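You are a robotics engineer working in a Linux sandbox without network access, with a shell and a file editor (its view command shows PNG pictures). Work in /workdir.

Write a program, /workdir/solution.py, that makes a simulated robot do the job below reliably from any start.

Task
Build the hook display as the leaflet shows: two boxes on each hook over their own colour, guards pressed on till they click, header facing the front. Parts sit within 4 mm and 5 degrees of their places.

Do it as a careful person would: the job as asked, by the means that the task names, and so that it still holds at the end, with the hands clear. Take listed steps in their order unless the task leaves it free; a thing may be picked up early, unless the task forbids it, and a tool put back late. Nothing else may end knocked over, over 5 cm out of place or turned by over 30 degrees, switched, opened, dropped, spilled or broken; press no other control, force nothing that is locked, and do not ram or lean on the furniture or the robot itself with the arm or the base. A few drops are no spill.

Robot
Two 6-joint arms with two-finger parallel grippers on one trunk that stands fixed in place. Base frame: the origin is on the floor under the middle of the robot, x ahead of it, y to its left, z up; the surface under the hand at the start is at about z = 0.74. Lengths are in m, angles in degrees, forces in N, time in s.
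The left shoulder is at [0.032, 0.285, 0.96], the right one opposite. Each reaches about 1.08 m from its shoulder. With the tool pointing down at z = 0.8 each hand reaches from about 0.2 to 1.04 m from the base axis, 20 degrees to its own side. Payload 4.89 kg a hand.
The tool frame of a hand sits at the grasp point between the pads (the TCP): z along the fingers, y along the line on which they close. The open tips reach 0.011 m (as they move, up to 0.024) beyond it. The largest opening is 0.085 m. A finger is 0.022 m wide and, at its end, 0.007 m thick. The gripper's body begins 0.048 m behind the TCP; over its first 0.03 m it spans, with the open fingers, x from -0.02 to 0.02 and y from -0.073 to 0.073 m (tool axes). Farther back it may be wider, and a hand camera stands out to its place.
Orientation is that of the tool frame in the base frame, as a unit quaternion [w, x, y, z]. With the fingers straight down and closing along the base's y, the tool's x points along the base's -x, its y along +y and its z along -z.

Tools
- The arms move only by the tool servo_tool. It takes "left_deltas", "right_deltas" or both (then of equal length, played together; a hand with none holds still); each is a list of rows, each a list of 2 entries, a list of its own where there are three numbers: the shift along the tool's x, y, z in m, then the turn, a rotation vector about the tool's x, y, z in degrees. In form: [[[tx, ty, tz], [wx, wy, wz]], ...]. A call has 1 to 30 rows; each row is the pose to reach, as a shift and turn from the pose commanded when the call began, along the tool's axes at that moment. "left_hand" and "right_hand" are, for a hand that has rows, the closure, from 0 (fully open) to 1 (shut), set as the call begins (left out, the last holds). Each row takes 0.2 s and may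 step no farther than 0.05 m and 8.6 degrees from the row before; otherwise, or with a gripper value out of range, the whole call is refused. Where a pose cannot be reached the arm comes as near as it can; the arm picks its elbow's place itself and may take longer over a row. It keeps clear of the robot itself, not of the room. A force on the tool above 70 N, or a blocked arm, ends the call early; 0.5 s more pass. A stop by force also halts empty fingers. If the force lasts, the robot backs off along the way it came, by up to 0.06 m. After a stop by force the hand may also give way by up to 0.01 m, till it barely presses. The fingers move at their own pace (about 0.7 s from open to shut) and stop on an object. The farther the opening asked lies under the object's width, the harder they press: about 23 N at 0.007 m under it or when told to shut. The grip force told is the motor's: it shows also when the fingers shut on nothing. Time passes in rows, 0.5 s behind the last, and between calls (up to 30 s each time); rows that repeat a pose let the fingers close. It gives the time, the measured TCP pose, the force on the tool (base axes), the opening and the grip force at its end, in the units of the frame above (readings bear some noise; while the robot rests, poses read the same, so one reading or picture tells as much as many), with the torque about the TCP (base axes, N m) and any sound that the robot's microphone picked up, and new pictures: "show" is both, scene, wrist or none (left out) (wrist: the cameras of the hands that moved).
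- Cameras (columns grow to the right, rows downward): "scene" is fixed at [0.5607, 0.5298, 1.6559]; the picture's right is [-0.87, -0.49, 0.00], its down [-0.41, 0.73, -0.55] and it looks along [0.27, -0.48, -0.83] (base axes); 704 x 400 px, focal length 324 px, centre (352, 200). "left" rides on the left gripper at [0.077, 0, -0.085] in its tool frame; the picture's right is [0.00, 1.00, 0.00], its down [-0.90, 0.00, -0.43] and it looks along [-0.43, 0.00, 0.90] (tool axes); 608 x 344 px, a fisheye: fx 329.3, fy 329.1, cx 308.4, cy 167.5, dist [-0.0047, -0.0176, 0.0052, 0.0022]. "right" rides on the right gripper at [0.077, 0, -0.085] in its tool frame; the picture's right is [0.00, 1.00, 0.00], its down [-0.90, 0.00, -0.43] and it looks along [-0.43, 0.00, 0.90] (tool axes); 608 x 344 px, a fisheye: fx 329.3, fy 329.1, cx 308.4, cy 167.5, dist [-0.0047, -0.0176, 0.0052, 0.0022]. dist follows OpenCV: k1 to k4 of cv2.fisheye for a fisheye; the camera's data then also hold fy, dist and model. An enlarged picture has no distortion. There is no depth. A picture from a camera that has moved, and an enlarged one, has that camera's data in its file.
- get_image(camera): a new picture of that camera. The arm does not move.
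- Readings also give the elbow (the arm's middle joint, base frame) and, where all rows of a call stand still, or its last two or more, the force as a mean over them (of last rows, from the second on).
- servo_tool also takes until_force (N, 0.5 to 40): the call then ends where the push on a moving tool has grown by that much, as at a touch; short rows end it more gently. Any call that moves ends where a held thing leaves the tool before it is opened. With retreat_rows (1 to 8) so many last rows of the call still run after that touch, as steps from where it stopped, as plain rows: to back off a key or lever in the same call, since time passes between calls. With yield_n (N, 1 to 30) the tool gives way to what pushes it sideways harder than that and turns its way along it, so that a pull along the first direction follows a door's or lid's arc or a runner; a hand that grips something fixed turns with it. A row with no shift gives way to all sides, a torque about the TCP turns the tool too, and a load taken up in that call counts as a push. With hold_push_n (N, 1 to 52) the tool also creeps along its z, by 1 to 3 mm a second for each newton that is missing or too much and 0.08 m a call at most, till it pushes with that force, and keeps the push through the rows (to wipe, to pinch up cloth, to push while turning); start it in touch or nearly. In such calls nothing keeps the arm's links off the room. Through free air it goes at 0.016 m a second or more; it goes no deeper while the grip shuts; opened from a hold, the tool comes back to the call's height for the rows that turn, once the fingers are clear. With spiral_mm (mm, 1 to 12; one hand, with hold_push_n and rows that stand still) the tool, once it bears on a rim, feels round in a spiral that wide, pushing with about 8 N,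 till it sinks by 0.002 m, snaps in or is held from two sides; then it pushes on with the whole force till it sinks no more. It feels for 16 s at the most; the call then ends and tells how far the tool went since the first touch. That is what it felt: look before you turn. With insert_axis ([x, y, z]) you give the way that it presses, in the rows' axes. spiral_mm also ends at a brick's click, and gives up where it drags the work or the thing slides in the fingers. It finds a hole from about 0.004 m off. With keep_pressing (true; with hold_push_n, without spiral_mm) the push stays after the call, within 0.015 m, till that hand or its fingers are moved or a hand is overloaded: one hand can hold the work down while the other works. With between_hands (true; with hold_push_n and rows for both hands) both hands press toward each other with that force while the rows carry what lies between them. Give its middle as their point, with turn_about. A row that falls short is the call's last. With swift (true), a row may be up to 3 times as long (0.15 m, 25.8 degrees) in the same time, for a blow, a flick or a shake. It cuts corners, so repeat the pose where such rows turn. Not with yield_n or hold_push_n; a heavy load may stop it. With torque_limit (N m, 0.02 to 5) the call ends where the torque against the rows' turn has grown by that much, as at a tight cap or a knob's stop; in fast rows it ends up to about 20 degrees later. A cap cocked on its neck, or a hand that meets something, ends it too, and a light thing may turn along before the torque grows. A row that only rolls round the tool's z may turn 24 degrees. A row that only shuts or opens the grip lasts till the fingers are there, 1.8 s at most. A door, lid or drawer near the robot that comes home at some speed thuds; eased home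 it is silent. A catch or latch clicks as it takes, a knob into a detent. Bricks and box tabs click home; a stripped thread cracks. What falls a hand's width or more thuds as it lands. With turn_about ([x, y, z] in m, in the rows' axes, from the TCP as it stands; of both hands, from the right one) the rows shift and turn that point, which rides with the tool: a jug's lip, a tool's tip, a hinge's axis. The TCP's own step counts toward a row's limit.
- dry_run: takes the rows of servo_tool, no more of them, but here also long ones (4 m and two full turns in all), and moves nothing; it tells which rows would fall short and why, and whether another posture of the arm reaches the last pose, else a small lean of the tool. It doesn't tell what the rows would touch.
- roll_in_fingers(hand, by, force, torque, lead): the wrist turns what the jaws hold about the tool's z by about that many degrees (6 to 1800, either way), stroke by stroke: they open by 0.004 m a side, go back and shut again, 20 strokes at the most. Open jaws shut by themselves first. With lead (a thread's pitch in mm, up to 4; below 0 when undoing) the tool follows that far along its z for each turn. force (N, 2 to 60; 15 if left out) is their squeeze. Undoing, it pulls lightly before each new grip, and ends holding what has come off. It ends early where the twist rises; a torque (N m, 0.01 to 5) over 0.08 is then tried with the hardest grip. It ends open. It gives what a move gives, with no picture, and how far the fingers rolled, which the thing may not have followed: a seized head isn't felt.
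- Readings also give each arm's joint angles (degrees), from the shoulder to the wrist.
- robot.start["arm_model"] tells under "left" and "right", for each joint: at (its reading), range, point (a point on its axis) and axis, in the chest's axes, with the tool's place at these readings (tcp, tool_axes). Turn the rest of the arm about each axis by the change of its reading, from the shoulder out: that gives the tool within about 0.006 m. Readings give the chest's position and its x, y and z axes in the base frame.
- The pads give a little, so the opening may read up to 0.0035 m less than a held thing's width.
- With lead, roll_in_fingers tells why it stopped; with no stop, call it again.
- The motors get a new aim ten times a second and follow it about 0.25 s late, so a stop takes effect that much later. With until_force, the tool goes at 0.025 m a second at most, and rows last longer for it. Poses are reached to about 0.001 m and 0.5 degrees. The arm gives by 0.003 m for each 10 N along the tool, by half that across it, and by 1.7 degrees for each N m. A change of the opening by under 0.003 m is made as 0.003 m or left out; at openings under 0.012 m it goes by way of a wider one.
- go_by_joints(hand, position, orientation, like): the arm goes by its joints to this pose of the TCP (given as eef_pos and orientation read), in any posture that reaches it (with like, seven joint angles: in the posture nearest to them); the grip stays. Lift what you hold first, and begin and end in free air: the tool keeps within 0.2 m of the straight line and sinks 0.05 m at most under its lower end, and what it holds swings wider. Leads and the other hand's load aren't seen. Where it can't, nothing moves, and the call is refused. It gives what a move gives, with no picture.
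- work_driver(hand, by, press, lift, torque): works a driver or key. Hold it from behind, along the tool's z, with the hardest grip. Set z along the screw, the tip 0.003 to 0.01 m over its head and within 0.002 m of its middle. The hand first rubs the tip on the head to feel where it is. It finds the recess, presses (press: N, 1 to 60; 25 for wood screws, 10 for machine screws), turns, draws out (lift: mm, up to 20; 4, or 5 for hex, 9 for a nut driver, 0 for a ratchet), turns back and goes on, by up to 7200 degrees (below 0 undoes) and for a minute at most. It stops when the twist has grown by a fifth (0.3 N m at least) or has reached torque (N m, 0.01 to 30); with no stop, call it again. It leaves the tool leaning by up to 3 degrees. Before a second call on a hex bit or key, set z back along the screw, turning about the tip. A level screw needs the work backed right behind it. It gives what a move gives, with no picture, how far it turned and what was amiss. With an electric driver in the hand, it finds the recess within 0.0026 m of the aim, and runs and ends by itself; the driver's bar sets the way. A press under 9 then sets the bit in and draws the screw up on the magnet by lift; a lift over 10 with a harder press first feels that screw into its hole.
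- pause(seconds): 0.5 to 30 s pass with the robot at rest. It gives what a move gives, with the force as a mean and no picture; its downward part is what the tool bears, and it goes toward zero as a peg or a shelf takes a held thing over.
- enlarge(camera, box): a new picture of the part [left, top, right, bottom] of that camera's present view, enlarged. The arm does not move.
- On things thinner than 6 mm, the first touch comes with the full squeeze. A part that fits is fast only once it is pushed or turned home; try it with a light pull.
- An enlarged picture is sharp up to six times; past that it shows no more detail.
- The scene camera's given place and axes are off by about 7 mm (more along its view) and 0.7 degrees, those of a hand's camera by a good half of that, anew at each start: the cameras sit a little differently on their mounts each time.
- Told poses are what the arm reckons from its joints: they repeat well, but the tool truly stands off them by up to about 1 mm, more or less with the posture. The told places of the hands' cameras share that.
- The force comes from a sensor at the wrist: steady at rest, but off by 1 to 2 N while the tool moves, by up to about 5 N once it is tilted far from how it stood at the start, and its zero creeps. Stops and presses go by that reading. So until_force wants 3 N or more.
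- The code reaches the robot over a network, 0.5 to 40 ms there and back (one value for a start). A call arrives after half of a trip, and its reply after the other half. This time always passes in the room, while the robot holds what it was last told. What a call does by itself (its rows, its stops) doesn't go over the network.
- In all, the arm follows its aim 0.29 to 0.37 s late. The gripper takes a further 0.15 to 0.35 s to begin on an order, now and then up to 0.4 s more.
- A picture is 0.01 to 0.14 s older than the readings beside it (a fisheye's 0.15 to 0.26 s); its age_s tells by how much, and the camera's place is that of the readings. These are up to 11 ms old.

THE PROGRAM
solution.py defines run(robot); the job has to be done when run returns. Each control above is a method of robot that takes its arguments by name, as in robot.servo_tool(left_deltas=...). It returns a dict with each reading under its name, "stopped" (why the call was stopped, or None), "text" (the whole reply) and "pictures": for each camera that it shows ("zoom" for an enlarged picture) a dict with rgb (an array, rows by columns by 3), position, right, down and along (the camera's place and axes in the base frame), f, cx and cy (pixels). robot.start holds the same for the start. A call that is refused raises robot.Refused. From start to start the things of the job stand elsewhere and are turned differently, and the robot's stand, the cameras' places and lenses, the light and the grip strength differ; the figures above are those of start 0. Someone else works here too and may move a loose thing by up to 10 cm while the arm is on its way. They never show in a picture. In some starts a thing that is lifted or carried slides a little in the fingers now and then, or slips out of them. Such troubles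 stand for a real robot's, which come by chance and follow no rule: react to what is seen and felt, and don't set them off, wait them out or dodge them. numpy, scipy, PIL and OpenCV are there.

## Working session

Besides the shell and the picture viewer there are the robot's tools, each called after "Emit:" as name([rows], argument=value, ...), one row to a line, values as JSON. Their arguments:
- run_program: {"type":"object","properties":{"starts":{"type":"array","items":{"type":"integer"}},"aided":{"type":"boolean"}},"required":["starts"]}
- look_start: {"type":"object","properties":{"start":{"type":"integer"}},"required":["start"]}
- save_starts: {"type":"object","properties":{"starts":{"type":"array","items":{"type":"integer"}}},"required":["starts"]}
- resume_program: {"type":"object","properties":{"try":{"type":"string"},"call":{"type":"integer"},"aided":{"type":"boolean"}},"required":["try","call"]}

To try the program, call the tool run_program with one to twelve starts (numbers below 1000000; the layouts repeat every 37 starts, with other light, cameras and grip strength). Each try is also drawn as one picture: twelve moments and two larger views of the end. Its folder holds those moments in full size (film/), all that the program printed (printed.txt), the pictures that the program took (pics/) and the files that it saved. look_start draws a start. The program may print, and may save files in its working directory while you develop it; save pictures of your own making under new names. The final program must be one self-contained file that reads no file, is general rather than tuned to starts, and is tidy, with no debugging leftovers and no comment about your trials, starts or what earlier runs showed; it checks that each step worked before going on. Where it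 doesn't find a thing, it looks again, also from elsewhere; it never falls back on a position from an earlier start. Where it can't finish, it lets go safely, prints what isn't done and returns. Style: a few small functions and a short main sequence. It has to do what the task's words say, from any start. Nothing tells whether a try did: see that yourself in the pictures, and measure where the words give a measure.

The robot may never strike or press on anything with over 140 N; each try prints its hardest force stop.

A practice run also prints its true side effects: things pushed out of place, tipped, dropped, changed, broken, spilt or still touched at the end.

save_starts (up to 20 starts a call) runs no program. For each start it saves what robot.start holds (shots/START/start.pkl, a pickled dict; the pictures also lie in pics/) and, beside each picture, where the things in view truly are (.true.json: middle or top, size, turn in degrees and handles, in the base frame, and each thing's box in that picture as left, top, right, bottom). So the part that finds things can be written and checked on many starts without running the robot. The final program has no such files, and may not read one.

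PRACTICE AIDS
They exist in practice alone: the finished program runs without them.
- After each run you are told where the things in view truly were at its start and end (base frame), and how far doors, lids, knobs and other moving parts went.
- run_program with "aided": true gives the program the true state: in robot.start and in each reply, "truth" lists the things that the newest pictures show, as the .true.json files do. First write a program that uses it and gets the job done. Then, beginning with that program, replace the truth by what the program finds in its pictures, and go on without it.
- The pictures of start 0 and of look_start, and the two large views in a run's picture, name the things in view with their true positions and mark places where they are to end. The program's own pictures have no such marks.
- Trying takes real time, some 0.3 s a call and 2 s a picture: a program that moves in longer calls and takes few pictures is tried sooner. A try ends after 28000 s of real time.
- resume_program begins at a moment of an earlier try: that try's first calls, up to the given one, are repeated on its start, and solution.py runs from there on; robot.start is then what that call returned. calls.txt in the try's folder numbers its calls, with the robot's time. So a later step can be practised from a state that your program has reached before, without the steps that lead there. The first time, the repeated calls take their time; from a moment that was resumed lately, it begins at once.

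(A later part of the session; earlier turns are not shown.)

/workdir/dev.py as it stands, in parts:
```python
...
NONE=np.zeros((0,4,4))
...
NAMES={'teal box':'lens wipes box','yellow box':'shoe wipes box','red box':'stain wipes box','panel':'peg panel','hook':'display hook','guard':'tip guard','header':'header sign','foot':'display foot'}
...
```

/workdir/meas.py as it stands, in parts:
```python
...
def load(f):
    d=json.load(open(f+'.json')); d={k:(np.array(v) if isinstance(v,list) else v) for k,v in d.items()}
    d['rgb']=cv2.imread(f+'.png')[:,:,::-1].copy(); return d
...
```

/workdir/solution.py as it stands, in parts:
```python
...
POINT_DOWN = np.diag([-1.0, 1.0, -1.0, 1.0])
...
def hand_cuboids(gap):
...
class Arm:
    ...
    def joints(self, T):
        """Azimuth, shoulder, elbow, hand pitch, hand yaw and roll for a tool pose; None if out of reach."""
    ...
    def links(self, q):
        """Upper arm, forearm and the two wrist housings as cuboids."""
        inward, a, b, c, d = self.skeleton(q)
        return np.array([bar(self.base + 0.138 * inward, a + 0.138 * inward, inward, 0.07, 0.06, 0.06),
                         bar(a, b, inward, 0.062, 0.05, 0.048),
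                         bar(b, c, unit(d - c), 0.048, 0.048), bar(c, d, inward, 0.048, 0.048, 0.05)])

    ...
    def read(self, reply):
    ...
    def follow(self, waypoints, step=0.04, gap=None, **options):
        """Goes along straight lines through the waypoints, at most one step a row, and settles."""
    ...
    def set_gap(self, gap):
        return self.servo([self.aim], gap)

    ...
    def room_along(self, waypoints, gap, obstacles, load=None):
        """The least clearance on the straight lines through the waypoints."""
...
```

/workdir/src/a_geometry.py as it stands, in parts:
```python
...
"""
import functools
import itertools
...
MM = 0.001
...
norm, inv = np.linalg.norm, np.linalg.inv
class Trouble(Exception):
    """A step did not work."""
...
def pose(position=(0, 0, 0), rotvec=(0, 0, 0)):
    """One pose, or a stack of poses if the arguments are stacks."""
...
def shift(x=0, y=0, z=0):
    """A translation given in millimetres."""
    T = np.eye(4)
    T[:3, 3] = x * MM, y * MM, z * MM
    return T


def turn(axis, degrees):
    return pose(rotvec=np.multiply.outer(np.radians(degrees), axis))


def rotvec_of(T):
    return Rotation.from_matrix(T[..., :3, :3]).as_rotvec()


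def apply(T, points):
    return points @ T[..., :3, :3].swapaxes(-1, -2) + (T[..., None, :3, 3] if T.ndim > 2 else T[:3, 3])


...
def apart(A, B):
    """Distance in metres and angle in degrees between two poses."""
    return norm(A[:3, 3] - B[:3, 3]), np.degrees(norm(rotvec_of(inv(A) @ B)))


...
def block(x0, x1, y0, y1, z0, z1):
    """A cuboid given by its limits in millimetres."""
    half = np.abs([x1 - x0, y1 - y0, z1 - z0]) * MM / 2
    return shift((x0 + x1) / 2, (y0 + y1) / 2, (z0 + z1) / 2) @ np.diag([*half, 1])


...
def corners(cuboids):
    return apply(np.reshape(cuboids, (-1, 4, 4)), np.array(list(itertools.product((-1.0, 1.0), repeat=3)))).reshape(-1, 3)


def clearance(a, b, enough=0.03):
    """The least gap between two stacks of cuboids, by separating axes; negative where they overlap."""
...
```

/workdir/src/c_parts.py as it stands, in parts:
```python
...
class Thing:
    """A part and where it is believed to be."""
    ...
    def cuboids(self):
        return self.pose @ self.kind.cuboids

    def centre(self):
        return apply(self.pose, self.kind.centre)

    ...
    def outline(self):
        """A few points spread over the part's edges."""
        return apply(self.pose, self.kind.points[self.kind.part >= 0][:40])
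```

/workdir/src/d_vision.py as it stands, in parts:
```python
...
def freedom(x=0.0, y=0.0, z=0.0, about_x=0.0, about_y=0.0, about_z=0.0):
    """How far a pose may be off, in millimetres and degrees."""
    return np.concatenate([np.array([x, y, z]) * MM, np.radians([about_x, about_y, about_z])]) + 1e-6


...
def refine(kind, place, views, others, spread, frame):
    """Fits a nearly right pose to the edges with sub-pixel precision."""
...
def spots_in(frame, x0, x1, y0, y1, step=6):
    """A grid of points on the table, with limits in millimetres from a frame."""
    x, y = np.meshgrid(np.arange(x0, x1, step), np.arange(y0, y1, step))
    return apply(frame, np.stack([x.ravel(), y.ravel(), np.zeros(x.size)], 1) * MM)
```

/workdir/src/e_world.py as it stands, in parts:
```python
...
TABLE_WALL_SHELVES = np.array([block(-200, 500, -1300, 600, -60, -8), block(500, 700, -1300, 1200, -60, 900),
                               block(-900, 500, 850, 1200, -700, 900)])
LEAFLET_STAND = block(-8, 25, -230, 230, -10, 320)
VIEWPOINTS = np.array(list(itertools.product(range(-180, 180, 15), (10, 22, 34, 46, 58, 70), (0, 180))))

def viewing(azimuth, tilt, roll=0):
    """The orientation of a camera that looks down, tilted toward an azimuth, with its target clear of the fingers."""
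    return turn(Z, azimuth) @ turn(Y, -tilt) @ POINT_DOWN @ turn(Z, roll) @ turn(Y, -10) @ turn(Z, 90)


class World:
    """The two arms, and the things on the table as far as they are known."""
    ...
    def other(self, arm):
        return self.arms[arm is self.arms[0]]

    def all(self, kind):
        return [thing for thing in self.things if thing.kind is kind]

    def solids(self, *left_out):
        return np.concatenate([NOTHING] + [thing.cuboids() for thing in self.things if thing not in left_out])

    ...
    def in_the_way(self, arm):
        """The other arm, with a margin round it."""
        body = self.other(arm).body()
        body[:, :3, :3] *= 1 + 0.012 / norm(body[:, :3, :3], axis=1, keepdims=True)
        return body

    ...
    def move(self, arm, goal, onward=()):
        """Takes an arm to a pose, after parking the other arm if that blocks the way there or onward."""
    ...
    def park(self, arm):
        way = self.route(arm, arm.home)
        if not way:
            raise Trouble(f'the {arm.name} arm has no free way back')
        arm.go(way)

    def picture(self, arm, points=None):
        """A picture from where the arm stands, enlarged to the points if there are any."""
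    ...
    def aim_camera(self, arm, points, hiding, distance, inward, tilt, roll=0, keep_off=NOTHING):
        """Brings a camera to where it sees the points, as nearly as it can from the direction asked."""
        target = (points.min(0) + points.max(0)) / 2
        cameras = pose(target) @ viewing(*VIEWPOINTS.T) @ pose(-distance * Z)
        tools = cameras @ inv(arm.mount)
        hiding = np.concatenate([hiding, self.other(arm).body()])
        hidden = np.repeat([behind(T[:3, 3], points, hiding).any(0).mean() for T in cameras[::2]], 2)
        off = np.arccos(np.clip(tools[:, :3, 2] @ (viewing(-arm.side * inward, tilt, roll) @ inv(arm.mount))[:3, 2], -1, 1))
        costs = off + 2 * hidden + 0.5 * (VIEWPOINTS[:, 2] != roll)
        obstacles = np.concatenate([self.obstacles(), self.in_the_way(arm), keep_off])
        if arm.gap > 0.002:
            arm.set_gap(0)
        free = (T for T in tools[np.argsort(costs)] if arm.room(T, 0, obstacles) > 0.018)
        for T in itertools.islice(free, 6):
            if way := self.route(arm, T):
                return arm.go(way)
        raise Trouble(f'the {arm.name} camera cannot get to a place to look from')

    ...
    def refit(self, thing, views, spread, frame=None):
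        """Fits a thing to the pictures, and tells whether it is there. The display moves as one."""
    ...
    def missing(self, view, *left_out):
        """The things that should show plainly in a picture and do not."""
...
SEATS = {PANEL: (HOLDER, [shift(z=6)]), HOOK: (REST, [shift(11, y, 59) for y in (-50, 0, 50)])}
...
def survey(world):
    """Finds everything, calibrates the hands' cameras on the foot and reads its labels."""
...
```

```bash
cd /workdir && python3 - <<'EOF'
p='/workdir/src/e_world.py'; s=open(p).read()
s=s.replace('''def viewing(azimuth, tilt, roll=0):
    """The orientation of a camera that looks down, tilted toward an azimuth, with its target clear of the fingers."""
    return turn(Z, azimuth) @ turn(Y, -tilt) @ POINT_DOWN @ turn(Z, roll) @ turn(Y, -10) @ turn(Z, 90)
''','''def viewpoint(distance, azimuth, tilt, roll):
    """The pose of a camera that looks down at the origin, tilted toward an azimuth, past the tips of its fingers."""
    sight = turn(Z, azimuth) @ turn(Y, -tilt) @ POINT_DOWN @ turn(Z, roll)
    return sight @ pose(-distance * Z) @ turn(Y, -10) @ turn(Z, 90)
''')
s=s.replace("pose(target) @ viewing(*VIEWPOINTS.T) @ pose(-distance * Z)","pose(target) @ viewpoint(distance, *VIEWPOINTS.T)")
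s=s.replace('''        off = np.arccos(np.clip(tools[:, :3, 2] @ (viewing(-arm.side * inward, tilt, roll) @ inv(arm.mount))[:3, 2], -1, 1))
''','''        off = norm(cameras[:, :3, 3] - target - viewpoint(distance, -arm.side * inward, tilt, roll)[:3, 3], axis=1) / distance
''')
open(p,'w').write(s)
EOF
cat > src/f_grips.py <<'EOF'


# ---------------------------------------------------------------- choosing grips

Grip = collections.namedtuple('Grip', 'held taken width opening cost')
Plan = collections.namedtuple('Plan', 'cost arm thing grip take grasp twin')
HOVER, RETREAT = shift(z=-70), shift(z=-55)
SAFE = 0.7 * MM


def grips(point, across, width, opening, depth, leans, aside=0, skews=(0,), cost=0.0):
    """Tool poses in a part's frame that close on a point (millimetres), with the fingers closing along across.

    The tool leans from straight above by each of the leans, the first being the best. The point lies depth ahead
    of the TCP. With a skew the fingers arrive out of line, and the part tips into line as they close.
    """
    frame = shift(*point) @ turn(Z, 90 * (across is X))
    found = []
    for (rank, lean), roll, skew in itertools.product(enumerate(leans), (0, 180), skews):
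        tool = turn(Y, -lean) @ POINT_DOWN @ shift(-aside, 0, -depth) @ turn(Z, roll)
        found.append(Grip(frame @ tool, frame @ turn(X, skew) @ tool, width * MM, (opening + abs(skew) / 2) * MM,
                          cost + 0.15 * rank + abs(skew) / 12 + 0.4 * (roll and across is Y)))
    return found


BOX_GRIPS = (grips((-3, 0, 54), Y, 50, 68, 12, (35, 45, 25, 55, 65)) + grips((-3, 0, 54), Y, 50, 60, 12, (35, 45, 25), cost=1)
             + grips((0, 0, 56), X, 22, 40, 12, (0, 25, -25, 50, -50, 70, -70), cost=2))
GRIPS = {
    PANEL: [grip for y in (-38, 38) for grip in grips((3, y, 165), Y, 26, 44, 13.5, (45, 55, 35, 65, 75), aside=12.2)],
    HOOK: grips((-34, 0, -31), Y, 5, 22, 14, (25, 40, 10, 55)),
    GUARD: grips((0, 0, 12), Y, 18, 40, 19, (-30, -45, -20, -60)),
    HEADER: [grip for y in (0, 35, -35, 65, -65)
             for grip in grips((0, y, 42), X, 4, 28, 10, (25, -25, 0, 45, -45), skews=(0, 15, -15, 28, -28), cost=abs(y) / 70)],
    **{kind: BOX_GRIPS for kind in BOXES.values()}}
STEADYING_GRIPS = {y: grips((0, y, 163), X, 6, 28, 14, (25, -25, 45, -45, 0)) for y in (38, -38)}


def tightness(room):
    return (4 * MM / room) ** 2


def alternatives(kind):
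    """The turns after which a part is just as before. The header's two faces differ."""
    return kind.twins[:1] if kind is HEADER else kind.twins


def takes(arm, thing, grip, obstacles):
    """The ways in which an arm can come to hold a thing by a grip, as (cost, tool pose, the thing's pose in the tool)."""
    floor = apply(thing.pose, thing.kind.hull.points)[:, 2].min() + 1.5 * MM
    found = []
    for twin in alternatives(thing.kind):
        T = thing.pose @ twin @ grip.taken
        if T[2, 2] > -0.2 or arm.joints(T) is None:
            continue
        lowest = min(corners(T @ hand_cuboids(gap)[:12])[:, 2].min() for gap in (grip.width, grip.opening))
        back = pose(min(0, (lowest - floor) / -T[2, 2]) * Z)
        if back[2, 3] < -0.012:
            continue
        T = T @ back
        room = arm.room_along([T, T @ HOVER], grip.opening, obstacles)
        if room > SAFE and clearance(T @ hand_cuboids(grip.opening), thing.cuboids()) > 0:
            found.append((tightness(room) - 100 * back[2, 3], T, inv(grip.held @ back), twin))
    return found


def deliveries(arm, kind, grip, way, obstacles):
    """The ways in which an arm can take a part along these poses and let go, as (cost, twin, last tool pose)."""
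    found = []
    for twin in alternatives(kind):
        tools = [T @ twin @ grip.held for T in way[::-1]]
        if tools[0][2, 2] < 0.1 and (room := arm.room_along([tools[0], tools[0] @ RETREAT], letting_go(grip), obstacles)) > SAFE:
            room = min(room, arm.room_along(tools, grip.width, obstacles))
            if room > SAFE:
                found.append((tightness(room), twin, tools[0]))
    return found


def letting_go(grip):
    return grip.width + 11 * MM


def plans(world, things, way):
    """The ways to pick up one of the things and take it along these poses, the best first."""
    found, kind = [], things[0].kind
    round_the_place = world.obstacles(*things[:len(things) == 1])
    for arm, grip in itertools.product(world.arms, GRIPS[kind]):
        ends = deliveries(arm, kind, grip, way, round_the_place)
        for thing in things if ends else ():
            for (cost, T, grasp, _), (more, twin, end) in itertools.product(takes(arm, thing, grip, world.obstacles(thing)), ends):
                turning = np.abs(arm.joints(T) - arm.joints(end)).sum()
                reaching_across = 2 * abs(T[1, 3] - arm.base[1])
                found.append(Plan(grip.cost + cost + more + 0.3 * turning + reaching_across, arm, thing, grip, T, grasp, twin))
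    return sorted(found, key=lambda plan: plan.cost)


def free_spots(world, thing):
    """Places on the table with the most room for a thing and the hand, within easy reach and away from the edge."""
    spots = spots_in(world.table, -110, 130, -480, 420, 30)
    reach = norm(thing.kind.hull.max_bound - thing.kind.centre) + 0.06
    obstacles = world.solids(thing)
    room = np.array([clearance(pose(spot)[None] @ block(-1, 1, -1, 1, 0, 200), obstacles, reach) for spot in spots])
    costs = -20 * room + norm(spots - thing.centre(), axis=1) + 3 * np.maximum(0, spots[:, 0] - 0.82)
    chosen = []
    for spot in spots[np.argsort(costs)]:
        if len(chosen) < 3 and all(norm(spot - other) > 0.12 for other in chosen):
            chosen.append(spot)
    return chosen


def lowering(place):
    return [shift(z=25) @ place, place]


def staging(world, thing, way):
    """A plan to set a thing down elsewhere so that it can be taken anew, and where. It may take more than one."""
    kind, fallback = thing.kind, None
    for spot, posture, yaw in itertools.product(free_spots(world, thing), kind.postures, (0, 180, 45, -45, 90, -90, 135, -135)):
        staged = Thing(kind, pose(spot) @ turn(Z, yaw) @ posture)
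        if clearance(staged.cuboids(), world.solids(thing)) > 0.012:
            for plan in plans(world, [thing], lowering(staged.pose))[:1]:
                onward = plans(world, [staged], way)
                if onward and onward[0].cost < AWKWARD:
                    return plan, staged.pose
                fallback = fallback or (plan, staged.pose)
    if not fallback:
        raise Trouble(f'there is no grip on the {kind.name}')
    return fallback


AWKWARD = 8
EOF
sed -i 's/^import functools/import collections\nimport functools/' src/a_geometry.py
cat > src/g_task.py <<'EOF'


# ---------------------------------------------------------------- handling

RIDING = freedom(1.5, 1.5, 1, 0.3, 0.5, 0.4)
IN_THE_FINGERS = freedom(4, 1, 4, 1.2, 5, 1.5)
NEAR_ITS_PLACE = freedom(3, 3, 3, 2, 2, 2)


def close_on(arm, grip):
    """Shuts the fingers, gently on a carton, and checks that the part is between them."""
    arm.set_gap(grip.width - 4 * MM if grip in BOX_GRIPS else 0)
    if not grip.width - 3.3 * MM < arm.gap < grip.width + 2 * MM:
        raise Trouble(f'the fingers shut at {arm.gap / MM:.1f} mm instead of {grip.width / MM:.0f} mm')


def reach(arm, take):
    """Feels forward from a hover to a grip's pose."""
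    arm.go([take @ shift(z=-45)])
    if arm.follow([take], step=0.005, until_force=9) and apart(arm.tool, take)[0] > 2.5 * MM:
        raise Trouble('the fingers met something on their way')
    arm.follow([take])


def pick_up(world, plan, lift):
    """Takes a last look at a thing from above it, grips it and lifts it."""
    arm, thing, grip = plan.arm, plan.thing, plan.grip
    take = inv(thing.pose) @ plan.take
    world.move(arm, plan.take @ HOVER, [plan.take])
    arm.set_gap(max(grip.opening, 0.06 * (arm.room(arm.aim, 0.06, world.obstacles()) > 0.005)))
    view = world.picture(arm)
    if not world.refit(thing, [view], freedom(2.5, 2.5, 0.4, 0.5, 0.5, 3)):
        raise Trouble(f'the {thing.kind.name} is not where it was')
    for gone in world.missing(view, thing):
        raise Trouble(f'a {gone.kind.name} is not where it was')
    if arm.gap > grip.opening + 2 * MM:
        arm.set_gap(grip.opening)
    reach(arm, thing.pose @ take)
    close_on(arm, grip)
    arm.held, arm.grasp, arm.held_gap, thing.on_display = thing, plan.grasp, arm.gap, False
    arm.go([pose(lift) @ arm.aim], step=0.012)


def carry(arm, places, **options):
    """Moves the held thing through these poses."""
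    return arm.follow([place @ inv(arm.grasp) for place in places], **options)


def see_in_hand(world, arm, views):
    """Measures how the held thing sits in the fingers."""
    if not world.refit(arm.held, views, IN_THE_FINGERS, arm.tool @ shift(z=12)):
        raise Trouble(f'the {arm.held.kind.name} does not show as it should in the fingers')
    arm.grasp = inv(arm.tool) @ arm.held.pose


def let_go(arm, grip):
    arm.held = None
    arm.set_gap(letting_go(grip))
    arm.go([arm.aim @ RETREAT], step=0.012)


def set_down(world, plan, place):
    """Stands the held thing on the table."""
    arm = plan.arm
    above, place = (T @ plan.twin for T in lowering(place))
    world.move(arm, above @ inv(arm.grasp), [place @ inv(arm.grasp)])
    see_in_hand(world, arm, [world.picture(arm, arm.held.outline())])
    carry(arm, [above, shift(z=6) @ place], step=0.01)
    carry(arm, [place], step=0.002, until_force=7)
    let_go(arm, plan.grip)


def steady(world, arm, y, busy):
    """Takes hold of the panel's tab nearer to y, keeping clear of what the other hand is to do."""
    panel = world.all(PANEL)[0]
    obstacles = np.concatenate([world.obstacles(panel), world.in_the_way(arm), busy])
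    options = [(grip.cost + cost + abs(y - tab) / 40, T, grip) for tab in STEADYING_GRIPS for grip in STEADYING_GRIPS[tab]
               for cost, T, _, twin in takes(arm, panel, grip, obstacles)]
    if not options:
        raise Trouble('the panel cannot be held')
    _, take, grip = min(options, key=lambda option: option[0])
    world.move(arm, take @ RETREAT)
    arm.set_gap(grip.opening)
    reach(arm, take)
    close_on(arm, grip)
    return grip


# ---------------------------------------------------------------- the job

class Step:
    """One part's place on the display, and the way there as shifts from it: a hover, further stations and a last push."""

    def __init__(self, name, kind, base, offset, stations, push):
        self.name, self.kind, self.base, self.offset = name, kind, base, offset
        self.stations, self.push = stations, push
        self.thing = None

    def goal(self):
        return self.base.thing.pose @ self.offset

    def way(self):
        return [self.goal() @ station for station in self.stations + [self.push]]

    def error(self, thing):
        """How far a thing is from this place, in millimetres along the place's axes and in degrees."""
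        off = inv(self.goal()) @ thing.pose
        tilt = np.degrees(np.arccos(np.clip(off[2, 2], -1, 1)))
        angle = tilt if self.kind is GUARD else np.degrees(norm(rotvec_of(off @ alternatives(self.kind)), axis=1).min())
        return (apply(off, self.kind.centre) - self.kind.centre) / MM, angle

    def done(self, world):
        if self.thing not in world.things or not self.thing.on_display:
            return False
        if self.base is None:
            return True
        offset, angle = self.error(self.thing)
        return norm(offset) < 2.8 and angle < 3.8


def leaflet_stages(foot, colours):
    """The leaflet's steps. Those within a stage may be done in any order."""
    start = Step('foot', FOOT, None, None, [], None)
    start.thing = foot
    panel = Step('panel', PANEL, start, shift(40, 0, 16), [shift(z=40)], shift(z=-1.5))
    hooks = [Step(f'hook over {colour}', HOOK, panel, shift(0, y, 160), [shift(-22, 0, 32), shift(0, 0, 30)], shift(z=-1.5))
             for y, colour in zip(HOOK_PLACES, colours)]
    rear, front = ([Step(f'{name} {colour} box', BOXES[colour], hook, shift(x, 0, -116), [shift(-108 - x, 0, 4.5), shift(z=4.5)],
                         shift(z=0.5)) for hook, colour in zip(hooks, colours)] for name, x in (('rear', -27.5), ('front', -52)))
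    guards = [Step(f'guard over {colour}', GUARD, hook, shift(-73, 0, -31) @ turn(Y, -90), [shift(z=24)], shift(z=-12))
              for hook, colour in zip(hooks, colours)]
    header = Step('header', HEADER, panel, shift(z=165), [shift(z=24)], shift(z=-1))
    return [[panel], hooks, rear, front, guards, [header]]


def both_views(world, step, thing):
    """A picture from each hand, set right by the part that is built on."""
    base = world.all(FOOT if step.kind is PANEL else PANEL)[0]
    points = np.concatenate([thing.outline(), apply(step.goal(), step.kind.points[:20])])
    views = [world.picture(arm, points) for arm in world.arms]
    if not world.refit(base, views, RIDING):
        raise Trouble('the display is not where it was')
    for view in views:
        seen = refine(base.kind, base.pose, [view], world.solids(base), freedom(1, 1, 1), np.eye(4))
        view.told = base.pose @ inv(seen) @ view.told
    return views


def lower_in(arm, way, miss):
    """Takes the held part from the hover to its seat, this far aside, and tells whether it got there."""
    stations = [pose(miss) @ T for T in way]
    if carry(arm, stations[:-1], step=0.005, until_force=9) and apart(arm.held.pose, stations[-2])[0] > 3 * MM:
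        return False
    carry(arm, stations[-1:], step=0.004, until_force=8)
    return apart(arm.held.pose, stations[-1])[0] < 4.5 * MM


def press_home(arm, way, miss):
    """Presses a guard on, a little at a time, until it clicks."""
    hover, deepest = (pose(miss) @ T for T in way)
    carry(arm, [hover])
    resting = arm.force
    for depth in (14, 18, 21, 24, 26, 28, 30, 32, 34, 36):
        carry(arm, [hover @ shift(z=-depth)], step=0.004)
        push = norm(arm.force - resting)
        if 'snap' in arm.heard or 'click' in arm.heard:
            carry(arm, [arm.held.pose], step=0.004)
            return True
        if push > (48 if depth > 18 else 7):
            break
    return False


def insert(world, step, plan):
    """Lines the held part up with its place, seen from both hands, and puts it in."""
    arm, seat = plan.arm, press_home if step.kind is GUARD else lower_in
    for miss in ((0, 0), (0, 0), (0.8, 0.8), (-0.8, -0.8), (0.8, -0.8), (-0.8, 0.8)):
        see_in_hand(world, arm, both_views(world, step, arm.held))
        way = [T @ plan.twin for T in step.way()]
        if seat(arm, way, np.array([*miss, 0]) * MM):
            return
        print(f'{step.name}: it met resistance, lining it up again')
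        carry(arm, [T for T in way[-2::-1] if apart(T, way[0])[0] < apart(arm.held.pose, way[0])[0]], step=0.008)
    raise Trouble(f'the {step.kind.name} does not go in')


def put_in_place(world, step, plan):
    """Carries the held part to its place, puts it in, lets go and looks at how it sits."""
    arm, helper, thing = plan.arm, world.other(plan.arm), plan.thing
    tools = [T @ plan.twin @ inv(arm.grasp) for T in step.way()]
    world.move(arm, tools[0], tools[1:])
    busy = np.concatenate([T @ hand_cuboids(letting_go(plan.grip)) for T in tools + [tools[-1] @ RETREAT]])
    if step.kind is GUARD:
        hold = steady(world, helper, step.base.offset[1, 3] / MM, busy)
    else:
        points = np.concatenate([thing.outline(), apply(step.goal(), step.kind.points[:20])])
        world.aim_camera(helper, points, world.solids(thing), 0.3, 75, 50, keep_off=busy)
    insert(world, step, plan)
    let_go(arm, plan.grip)
    if step.kind is GUARD:
        let_go(helper, hold)
    thing.pose, thing.on_display, step.thing = step.goal() @ plan.twin, True, thing
    if not world.refit(thing, both_views(world, step, thing), NEAR_ITS_PLACE):
        raise Trouble(f'the {step.kind.name} is not to be seen in its place')


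def work_on(world, steps):
    """Does whichever of these steps is the easiest, or sets a part down so that it can be taken better."""
    options = []
    for step in steps:
        loose = [thing for thing in world.all(step.kind) if not thing.on_display]
        if not loose:
            raise Trouble(f'no {step.kind.name} has been found')
        options += [(plan, step) for plan in plans(world, loose, step.way()[:-1] + [step.goal()])[:1]]
        if options and options[-1][0].cost < EASY:
            break
    plan, step = min(options, key=lambda option: option[0].cost, default=(None, steps[0]))
    if plan and plan.cost < 2 * AWKWARD:
        pick_up(world, plan, LIFT.get(step.kind, 0.02) * Z)
        put_in_place(world, step, plan)
    else:
        thing = next(thing for thing in world.all(step.kind) if not thing.on_display)
        plan, place = staging(world, thing, step.way()[:-1] + [step.goal()])
        pick_up(world, plan, LIFT.get(step.kind, 0.02) * Z)
        set_down(world, plan, place)


EASY = 4
LIFT = {PANEL: 0.035, HOOK: 0.045}


def run(robot):
    world = World(robot)
    stages = leaflet_stages(*survey(world))
    for stage in stages:
        while steps := [step for step in stage if not step.done(world)]:
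            work_on(world, steps)
    for arm in world.arms:
        world.park(arm)
EOF
cat > /tmp/t6.py <<'EOF'
exec(open('/workdir/dev.py').read())
KN={v:k for k,v in NAMES.items()}; KINDS={k.name:k for k in [FOOT,PANEL,HOOK,GUARD,HEADER,HOLDER,REST,LEAFLET,*BOXES.values()]}
def world_from_fit(d):
    s=int(d.split('start')[-1])
    class R: start=pickle.load(open(f'/workdir/shots/{s}/start.pkl','rb'))
    w=World(R); me,th=pickle.load(open(d+'/fit.pkl','rb'))
    w.things=[Thing(KINDS[n],p) for n,p in th if n!='leaflet']; foot=w.things[0]; foot.on_display=True; w.table=pose(foot.pose[:3,3])
    w.furniture=np.concatenate([w.table@TABLE_WALL_SHELVES,[th[1][1]@LEAFLET_STAND]])
    w.things+=[Thing(HOOK,w.all(REST)[0].pose@T) for T in SEATS[HOOK][1]]
    return w,foot
for d in sorted(glob.glob('/workdir/runs/013_*'))[int(sys.argv[1])::2]:
    w,foot=world_from_fit(d); out=[]; t0=time.time()
    for stage in leaflet_stages(foot,('teal','yellow','red')):
        for step in stage:
            t1=time.time()
            loose=[t for t in w.all(step.kind) if not t.on_display]
            P=plans(w,loose,step.way()[:-1]+[step.goal()])
            if P:
                p=P[0]; i=[g is p.grip for g in GRIPS[step.kind]].index(True); th=p.thing
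                out.append('%s %s g%d c%.1f'%(step.kind.name[:3],p.arm.name[0],i,p.cost)+(' [%.0fs]'%(time.time()-t1) if time.time()-t1>2 else ''))
                th.pose=step.goal()@p.twin
            else: th=loose[0]; out.append(step.name+' NONE'); th.pose=step.goal()
            th.on_display=True; step.thing=th
    print(d[-7:],'%.0fs'%(time.time()-t0),'; '.join(out),flush=True)
EOF
export OMP_NUM_THREADS=1 OPENBLAS_NUM_THREADS=1; (python3 /tmp/t6.py 0 > /tmp/o0 2>&1 &  python3 /tmp/t6.py 1 > /tmp/o1 2>&1; wait); cat /tmp/o0 /tmp/o1
```

```text
_start1 9s pan r g10 c0.4; hoo r g0 c1.3; hoo r g0 c1.3; hoo r g0 c1.2; tea l g0 c1.7; yel l g0 c1.8; red l g0 c2.2; tea l g8 c2.9; yel l g2 c2.5; red l g8 c2.7; gua r g0 c1.5 [2s]; gua r g0 c1.6 [2s]; gua r g0 c1.4; hea l g190 c2.7
start14 9s pan r g10 c0.9; hoo r g0 c1.5; hoo r g0 c1.4; hoo r g0 c1.3; tea l g0 c1.8; yel l g0 c2.3; red l g0 c2.7; tea l g8 c2.4; yel l g0 c3.3; red l g8 c2.4; gua r g0 c1.4 [2s]; gua r g0 c1.5 [2s]; gua r g0 c1.5; hea l g40 c1.4
start16 9s pan r g0 c0.8; hoo r g0 c1.4; hoo r g0 c1.3; hoo r g0 c1.2; tea l g4 c2.0; yel l g0 c2.2; red l g0 c1.8; tea l g4 c3.0; front yellow box NONE; red l g2 c3.0; gua r g0 c1.5 [3s]; gua r g0 c1.5; gua r g0 c1.6; header NONE
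Traceback (most recent call last):
  File "/tmp/t6.py", line 17, in <module>
    P=plans(w,loose,step.way()[:-1]+[step.goal()])
  File "/workdir/src/f_grips.py", line 84, in plans
    found, kind = [], things[0].kind
                      ~~~~~~^^^
IndexError: list index out of range
start11 10s pan r g0 c0.8; hoo r g0 c1.6; hoo r g0 c1.4; hoo r g0 c1.3; tea l g0 c1.4; yel l g0 c2.0; red l g0 c1.8; tea l g2 c2.3; front yellow box NONE; red l g2 c2.2; gua r g0 c1.6 [3s]; gua r g0 c1.8 [2s]; gua r g0 c2.0; hea l g10 c1.0
start15 9s pan r g0 c0.7; hoo r g0 c1.4; hoo r g0 c1.3; hoo r g0 c1.2; tea l g0 c1.5; yel l g0 c2.4; red l g0 c2.1; tea l g2 c2.2; front yellow box NONE; red l g6 c2.0; gua r g0 c1.5 [3s]; gua r g0 c1.8 [2s]; gua r g0 c2.1; hea l g16 c3.1
start17 8s pan r g0 c0.6; hoo r g0 c1.5; hoo r g0 c1.4; hook over red NONE; tea l g0 c1.3; yel l g0 c2.2; red l g0 c2.0; tea l g6 c2.1; yel l g1 c5.5; red l g6 c1.9; gua r g0 c1.5 [2s]; gua r g0 c1.7; gua r g0 c1.7; hea l g40 c1.2
_start4 8s pan r g10 c0.5; hoo r g0 c1.3; hoo r g0 c1.3; hoo r g0 c1.2; tea l g4 c2.4; yel l g0 c2.0; red r g0 c2.2; front teal box NONE; front yellow box NONE; red l g6 c2.5; gua r g0 c1.4 [3s]; gua r g0 c1.4 [2s]; gua r g0 c1.5; header NONE
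_start9 7s pan r g0 c0.6; hoo r g0 c1.3; hoo r g0 c1.2; hoo r g0 c1.2; tea l g0 c2.1; yel l g0 c1.9; red l g0 c2.2; tea l g2 c2.0; yel l g0 c3.0; red l g2 c2.6; gua r g0 c1.6; gua r g0 c1.7; gua r g0 c1.7; header NONE
```

```bash
cd /workdir && ls src && sed -n '1,/^for d in/p' /tmp/t6.py | head -n -1 > plan_dev.py && cat > /tmp/t7.py <<'EOF'
exec(open('/workdir/plan_dev.py').read())
def upto(d,name):
    w,foot=world_from_fit(d)
    for stage in leaflet_stages(foot,('teal','yellow','red')):
        for step in stage:
            loose=[t for t in w.all(step.kind) if not t.on_display]
            if step.name==name: return w,step,loose
            P=plans(w,loose,step.way()[:-1]+[step.goal()]) if step.kind is not GUARD else []
            th=P[0].thing if P else loose[0]; th.pose=step.goal(); th.on_display=True; step.thing=th
def why(d,name,top=12):
    w,step,loose=upto(d,name); way=step.way()[:-1]+[step.goal()]; print(d,name,[t.pose[:3,3] for t in loose],np.degrees(np.arctan2(loose[0].pose[1,0],loose[0].pose[0,0])))
    for arm in w.arms:
        D=[(i,deliveries(arm,step.kind,g,way,w.obstacles(*loose))) for i,g in enumerate(GRIPS[step.kind])]
        T=[(i,takes(arm,loose[0],g,w.obstacles(loose[0]))) for i,g in enumerate(GRIPS[step.kind])]
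        print(' ',arm.name,'deliver',[(i,round(float(min(x[0] for x in r)),1)) for i,r in D if r][:top],'\n     take',[(i,round(float(min(x[0] for x in r)),1)) for i,r in T if r][:top])
why('runs/013_start11','front yellow box'); why('runs/013_start4','front teal box');why('runs/013_start17','hook over red')
for s in (4,9,16): why(f'runs/013_start{s}','header',8)
w,step,loose=upto('runs/013_start11','front red box'); arm=w.arms[0]
for i in (0,2,4,6,8):
    g=BOX_GRIPS[i]; T=step.goal()@g.held
    for gap in (0.05,0.056,0.061):
        print(i,gap,[(t.kind.name[:3],round(float(clearance(T@hand_cuboids(gap),t.cuboids()))*1e3,1)) for t in w.things if t.on_display and clearance(T@hand_cuboids(gap),t.cuboids())<0.008])
EOF
python3 /tmp/t7.py
```

```text
a_geometry.py
b_arm.py
c_parts.py
d_vision.py
e_world.py
f_grips.py
g_task.py
runs/013_start11 front yellow box [array([0.82, 0.18, 0.74])] 14.555023418424874
  left deliver [(0, 1.3), (1, 1.3), (2, 1.1), (3, 1.1), (6, 0.8), (7, 0.8), (8, 0.6), (9, 0.6), (10, 1.3), (11, 1.3), (12, 1.1), (13, 1.1)] 
     take [(16, 0.7), (17, 0.7), (18, 0.1), (19, 0.1), (20, 0.1), (21, 0.1)]
  right deliver [(0, 1.3), (1, 1.3), (2, 1.1), (3, 1.1), (6, 0.8), (7, 0.8), (8, 0.6), (9, 0.6), (10, 1.3), (11, 1.3), (12, 1.1), (13, 1.1)] 
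     take []
runs/013_start4 front teal box [array([0.94, 0.29, 0.74])] 26.690206977171677
  left deliver [(0, 1.3), (1, 1.3), (2, 1.1), (3, 1.1), (4, 1.2), (5, 1.2), (6, 0.8), (7, 0.8), (8, 0.6), (9, 0.6), (10, 1.3), (11, 1.3)] 
     take [(16, 0.0), (17, 0.0), (18, 0.0), (19, 0.0), (20, 0.0), (21, 0.0), (22, 0.0), (23, 0.0), (24, 0.0), (25, 0.0), (26, 1.2), (27, 0.8)]
  right deliver [(0, 1.3), (1, 1.3), (2, 1.1), (3, 1.1), (4, 1.2), (5, 1.2), (6, 0.8), (7, 0.8), (8, 0.6), (9, 0.6), (10, 1.3), (11, 1.3)] 
     take []
runs/013_start17 hook over red [array([ 0.93, -0.18,  0.8 ])] -13.638441334158303
  left deliver [(0, 0.1), (1, 0.1), (2, 0.1), (3, 0.1), (6, 0.0), (7, 0.0)] 
     take []
  right deliver [(0, 0.1), (1, 0.1), (2, 0.1), (3, 0.1), (4, 0.1), (5, 0.1), (6, 0.0), (7, 0.0)] 
     take []
runs/013_start4 header [array([1.06, 0.11, 0.74])] 169.53024512656185
  left deliver [] 
     take []
  right deliver [(30, 0.0), (31, 0.0), (32, 0.0), (33, 0.0), (34, 0.0), (35, 0.0), (36, 0.0), (37, 0.0)] 
     take []
runs/013_start9 header [array([1.02, 0.12, 0.74])] 136.41709751061467
  left deliver [(40, 0.0), (41, 0.0), (42, 0.0), (43, 0.0), (44, 0.0), (45, 0.0), (46, 0.0), (47, 0.0)] 
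     take [(23, 0.0), (28, 0.0), (73, 0.0), (113, 0.0), (173, 0.3), (213, 0.0), (218, 0.1)]
  right deliver [(0, 0.0), (1, 0.0), (2, 0.0), (3, 0.0), (4, 0.0), (5, 0.0), (6, 0.0), (7, 0.0)] 
     take []
runs/013_start16 header [array([ 0.96, -0.2 ,  0.74])] 173.9858516673208
  left deliver [(40, 0.0), (41, 0.0), (42, 0.0), (43, 0.0), (44, 0.0), (45, 0.0), (46, 0.0), (47, 0.0)] 
     take []
  right deliver [(0, 0.0), (1, 0.0), (2, 0.0), (3, 0.0), (4, 0.0), (5, 0.0), (6, 0.0), (7, 0.0)] 
     take [(10, 2.8), (15, 2.8), (40, 0.1), (41, 1.8), (45, 0.1), (46, 1.8), (60, 0.1), (61, 0.1)]
0 0.05 [('yel', 6.7), ('red', 3.5)]
0 0.056 [('yel', 7.6), ('red', 4.3), ('hoo', 7.2)]
0 0.061 [('yel', 7.0), ('red', 5.5), ('hoo', 4.9)]
2 0.05 [('red', 3.8)]
2 0.056 [('red', 4.7), ('hoo', 7.2)]
2 0.061 [('yel', 7.0), ('red', 5.5), ('hoo', 4.9)]
4 0.05 [('yel', 0.3), ('red', 3.6)]
4 0.056 [('yel', 1.0), ('red', 4.1), ('hoo', 7.4)]
4 0.061 [('yel', 1.5), ('red', 5.5), ('hoo', 5.0)]
6 0.05 [('red', 4.5)]
6 0.056 [('red', 5.6), ('hoo', 7.3)]
6 0.061 [('yel', 7.0), ('red', 6.5), ('hoo', 5.0)]
8 0.05 [('red', 5.1)]
8 0.056 [('red', 6.2), ('hoo', 7.6)]
8 0.061 [('yel', 7.0), ('red', 7.2), ('hoo', 5.2)]
```

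```bash
cd /workdir && cat >> plan_dev.py <<'EOF'
def upto(d,name):
    w,foot=world_from_fit(d)
    for stage in leaflet_stages(foot,('teal','yellow','red')):
        for step in stage:
            loose=[t for t in w.all(step.kind) if not t.on_display]
            if step.name==name: return w,step,loose
            P=plans(w,loose,step.way()[:-1]+[step.goal()]) if step.kind is not GUARD else []
            th=P[0].thing if P else loose[0]; th.pose=step.goal(); th.on_display=True; step.thing=th
def blockers(w,arm,T,gap,thing=None):
    q=arm.joints(T)
    if q is None: return 'IK'
    H=T@hand_cuboids(gap); L=arm.links(q); out=[]
    for n,c in [(t.kind.name,t.cuboids()) for t in w.things]+[('furn%d'%i,f[None]) for i,f in enumerate(w.furniture)]:
        v=clearance(H,c); u=clearance(L,c)
        if v<0.002: out.append('%s %.0f'%(n,v*1e3))
        if u<0.008: out.append('link-%s %.0f'%(n,u*1e3))
    s=clearance(H[:-1],L[:2])
    if s<0.002: out.append('self')
    return ','.join(out) or 'ok'
EOF
cat > /tmp/t7.py <<'EOF'
exec(open('/workdir/plan_dev.py').read())
for d,name,arm,idx in (('11','front yellow box',0,(0,1,4)),('4','front teal box',0,(0,1,4)),('17','hook over red',1,(0,1,2,4)),('4','header',0,(0,3,4,13,14,23,24,33,34,43,44,38,39,48,49))):
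    w,step,loose=upto('runs/013_start'+d,name); a=w.arms[arm]; th=loose[0]
    print(d,name,w.table[:3,3],[(i,blockers(w,a,th.pose@GRIPS[th.kind][i].taken,GRIPS[th.kind][i].opening),blockers(w,a,th.pose@GRIPS[th.kind][i].taken@HOVER,GRIPS[th.kind][i].opening)) for i in idx])
    if name=='header': print(w.furniture[-1][:3,3])
EOF
python3 /tmp/t7.py
```

```text
11 front yellow box [0.79 0.   0.74] [(0, 'teal box -4,teal box -11', 'teal box -3'), (1, 'teal box -4,teal box -11', 'teal box -3'), (4, 'panel 1,teal box -4,teal box -9', 'teal box -4')]
4 front teal box [ 0.9  -0.1   0.74] [(0, 'red box -11', 'ok'), (1, 'red box -11', 'ok'), (4, 'red box -1', 'ok')]
17 hook over red [0.85 0.   0.74] [(0, 'panel -15', 'ok'), (1, 'panel -15', 'ok'), (2, 'foot -3,panel -5', 'ok'), (4, 'panel -8', 'panel -12')]
4 header [ 0.9  -0.1   0.74] [(0, 'IK', 'IK'), (3, 'IK', 'ok'), (4, 'IK', 'IK'), (13, 'IK', 'IK'), (14, 'IK', 'IK'), (23, 'IK', 'ok'), (24, 'IK', 'IK'), (33, 'IK', 'IK'), (34, 'IK', 'IK'), (43, 'IK', 'IK'), (44, 'IK', 'IK'), (38, 'IK', 'IK'), (39, 'IK', 'IK'), (48, 'IK', 'IK'), (49, 'IK', 'IK')]
[1.26 0.05 0.87]
```

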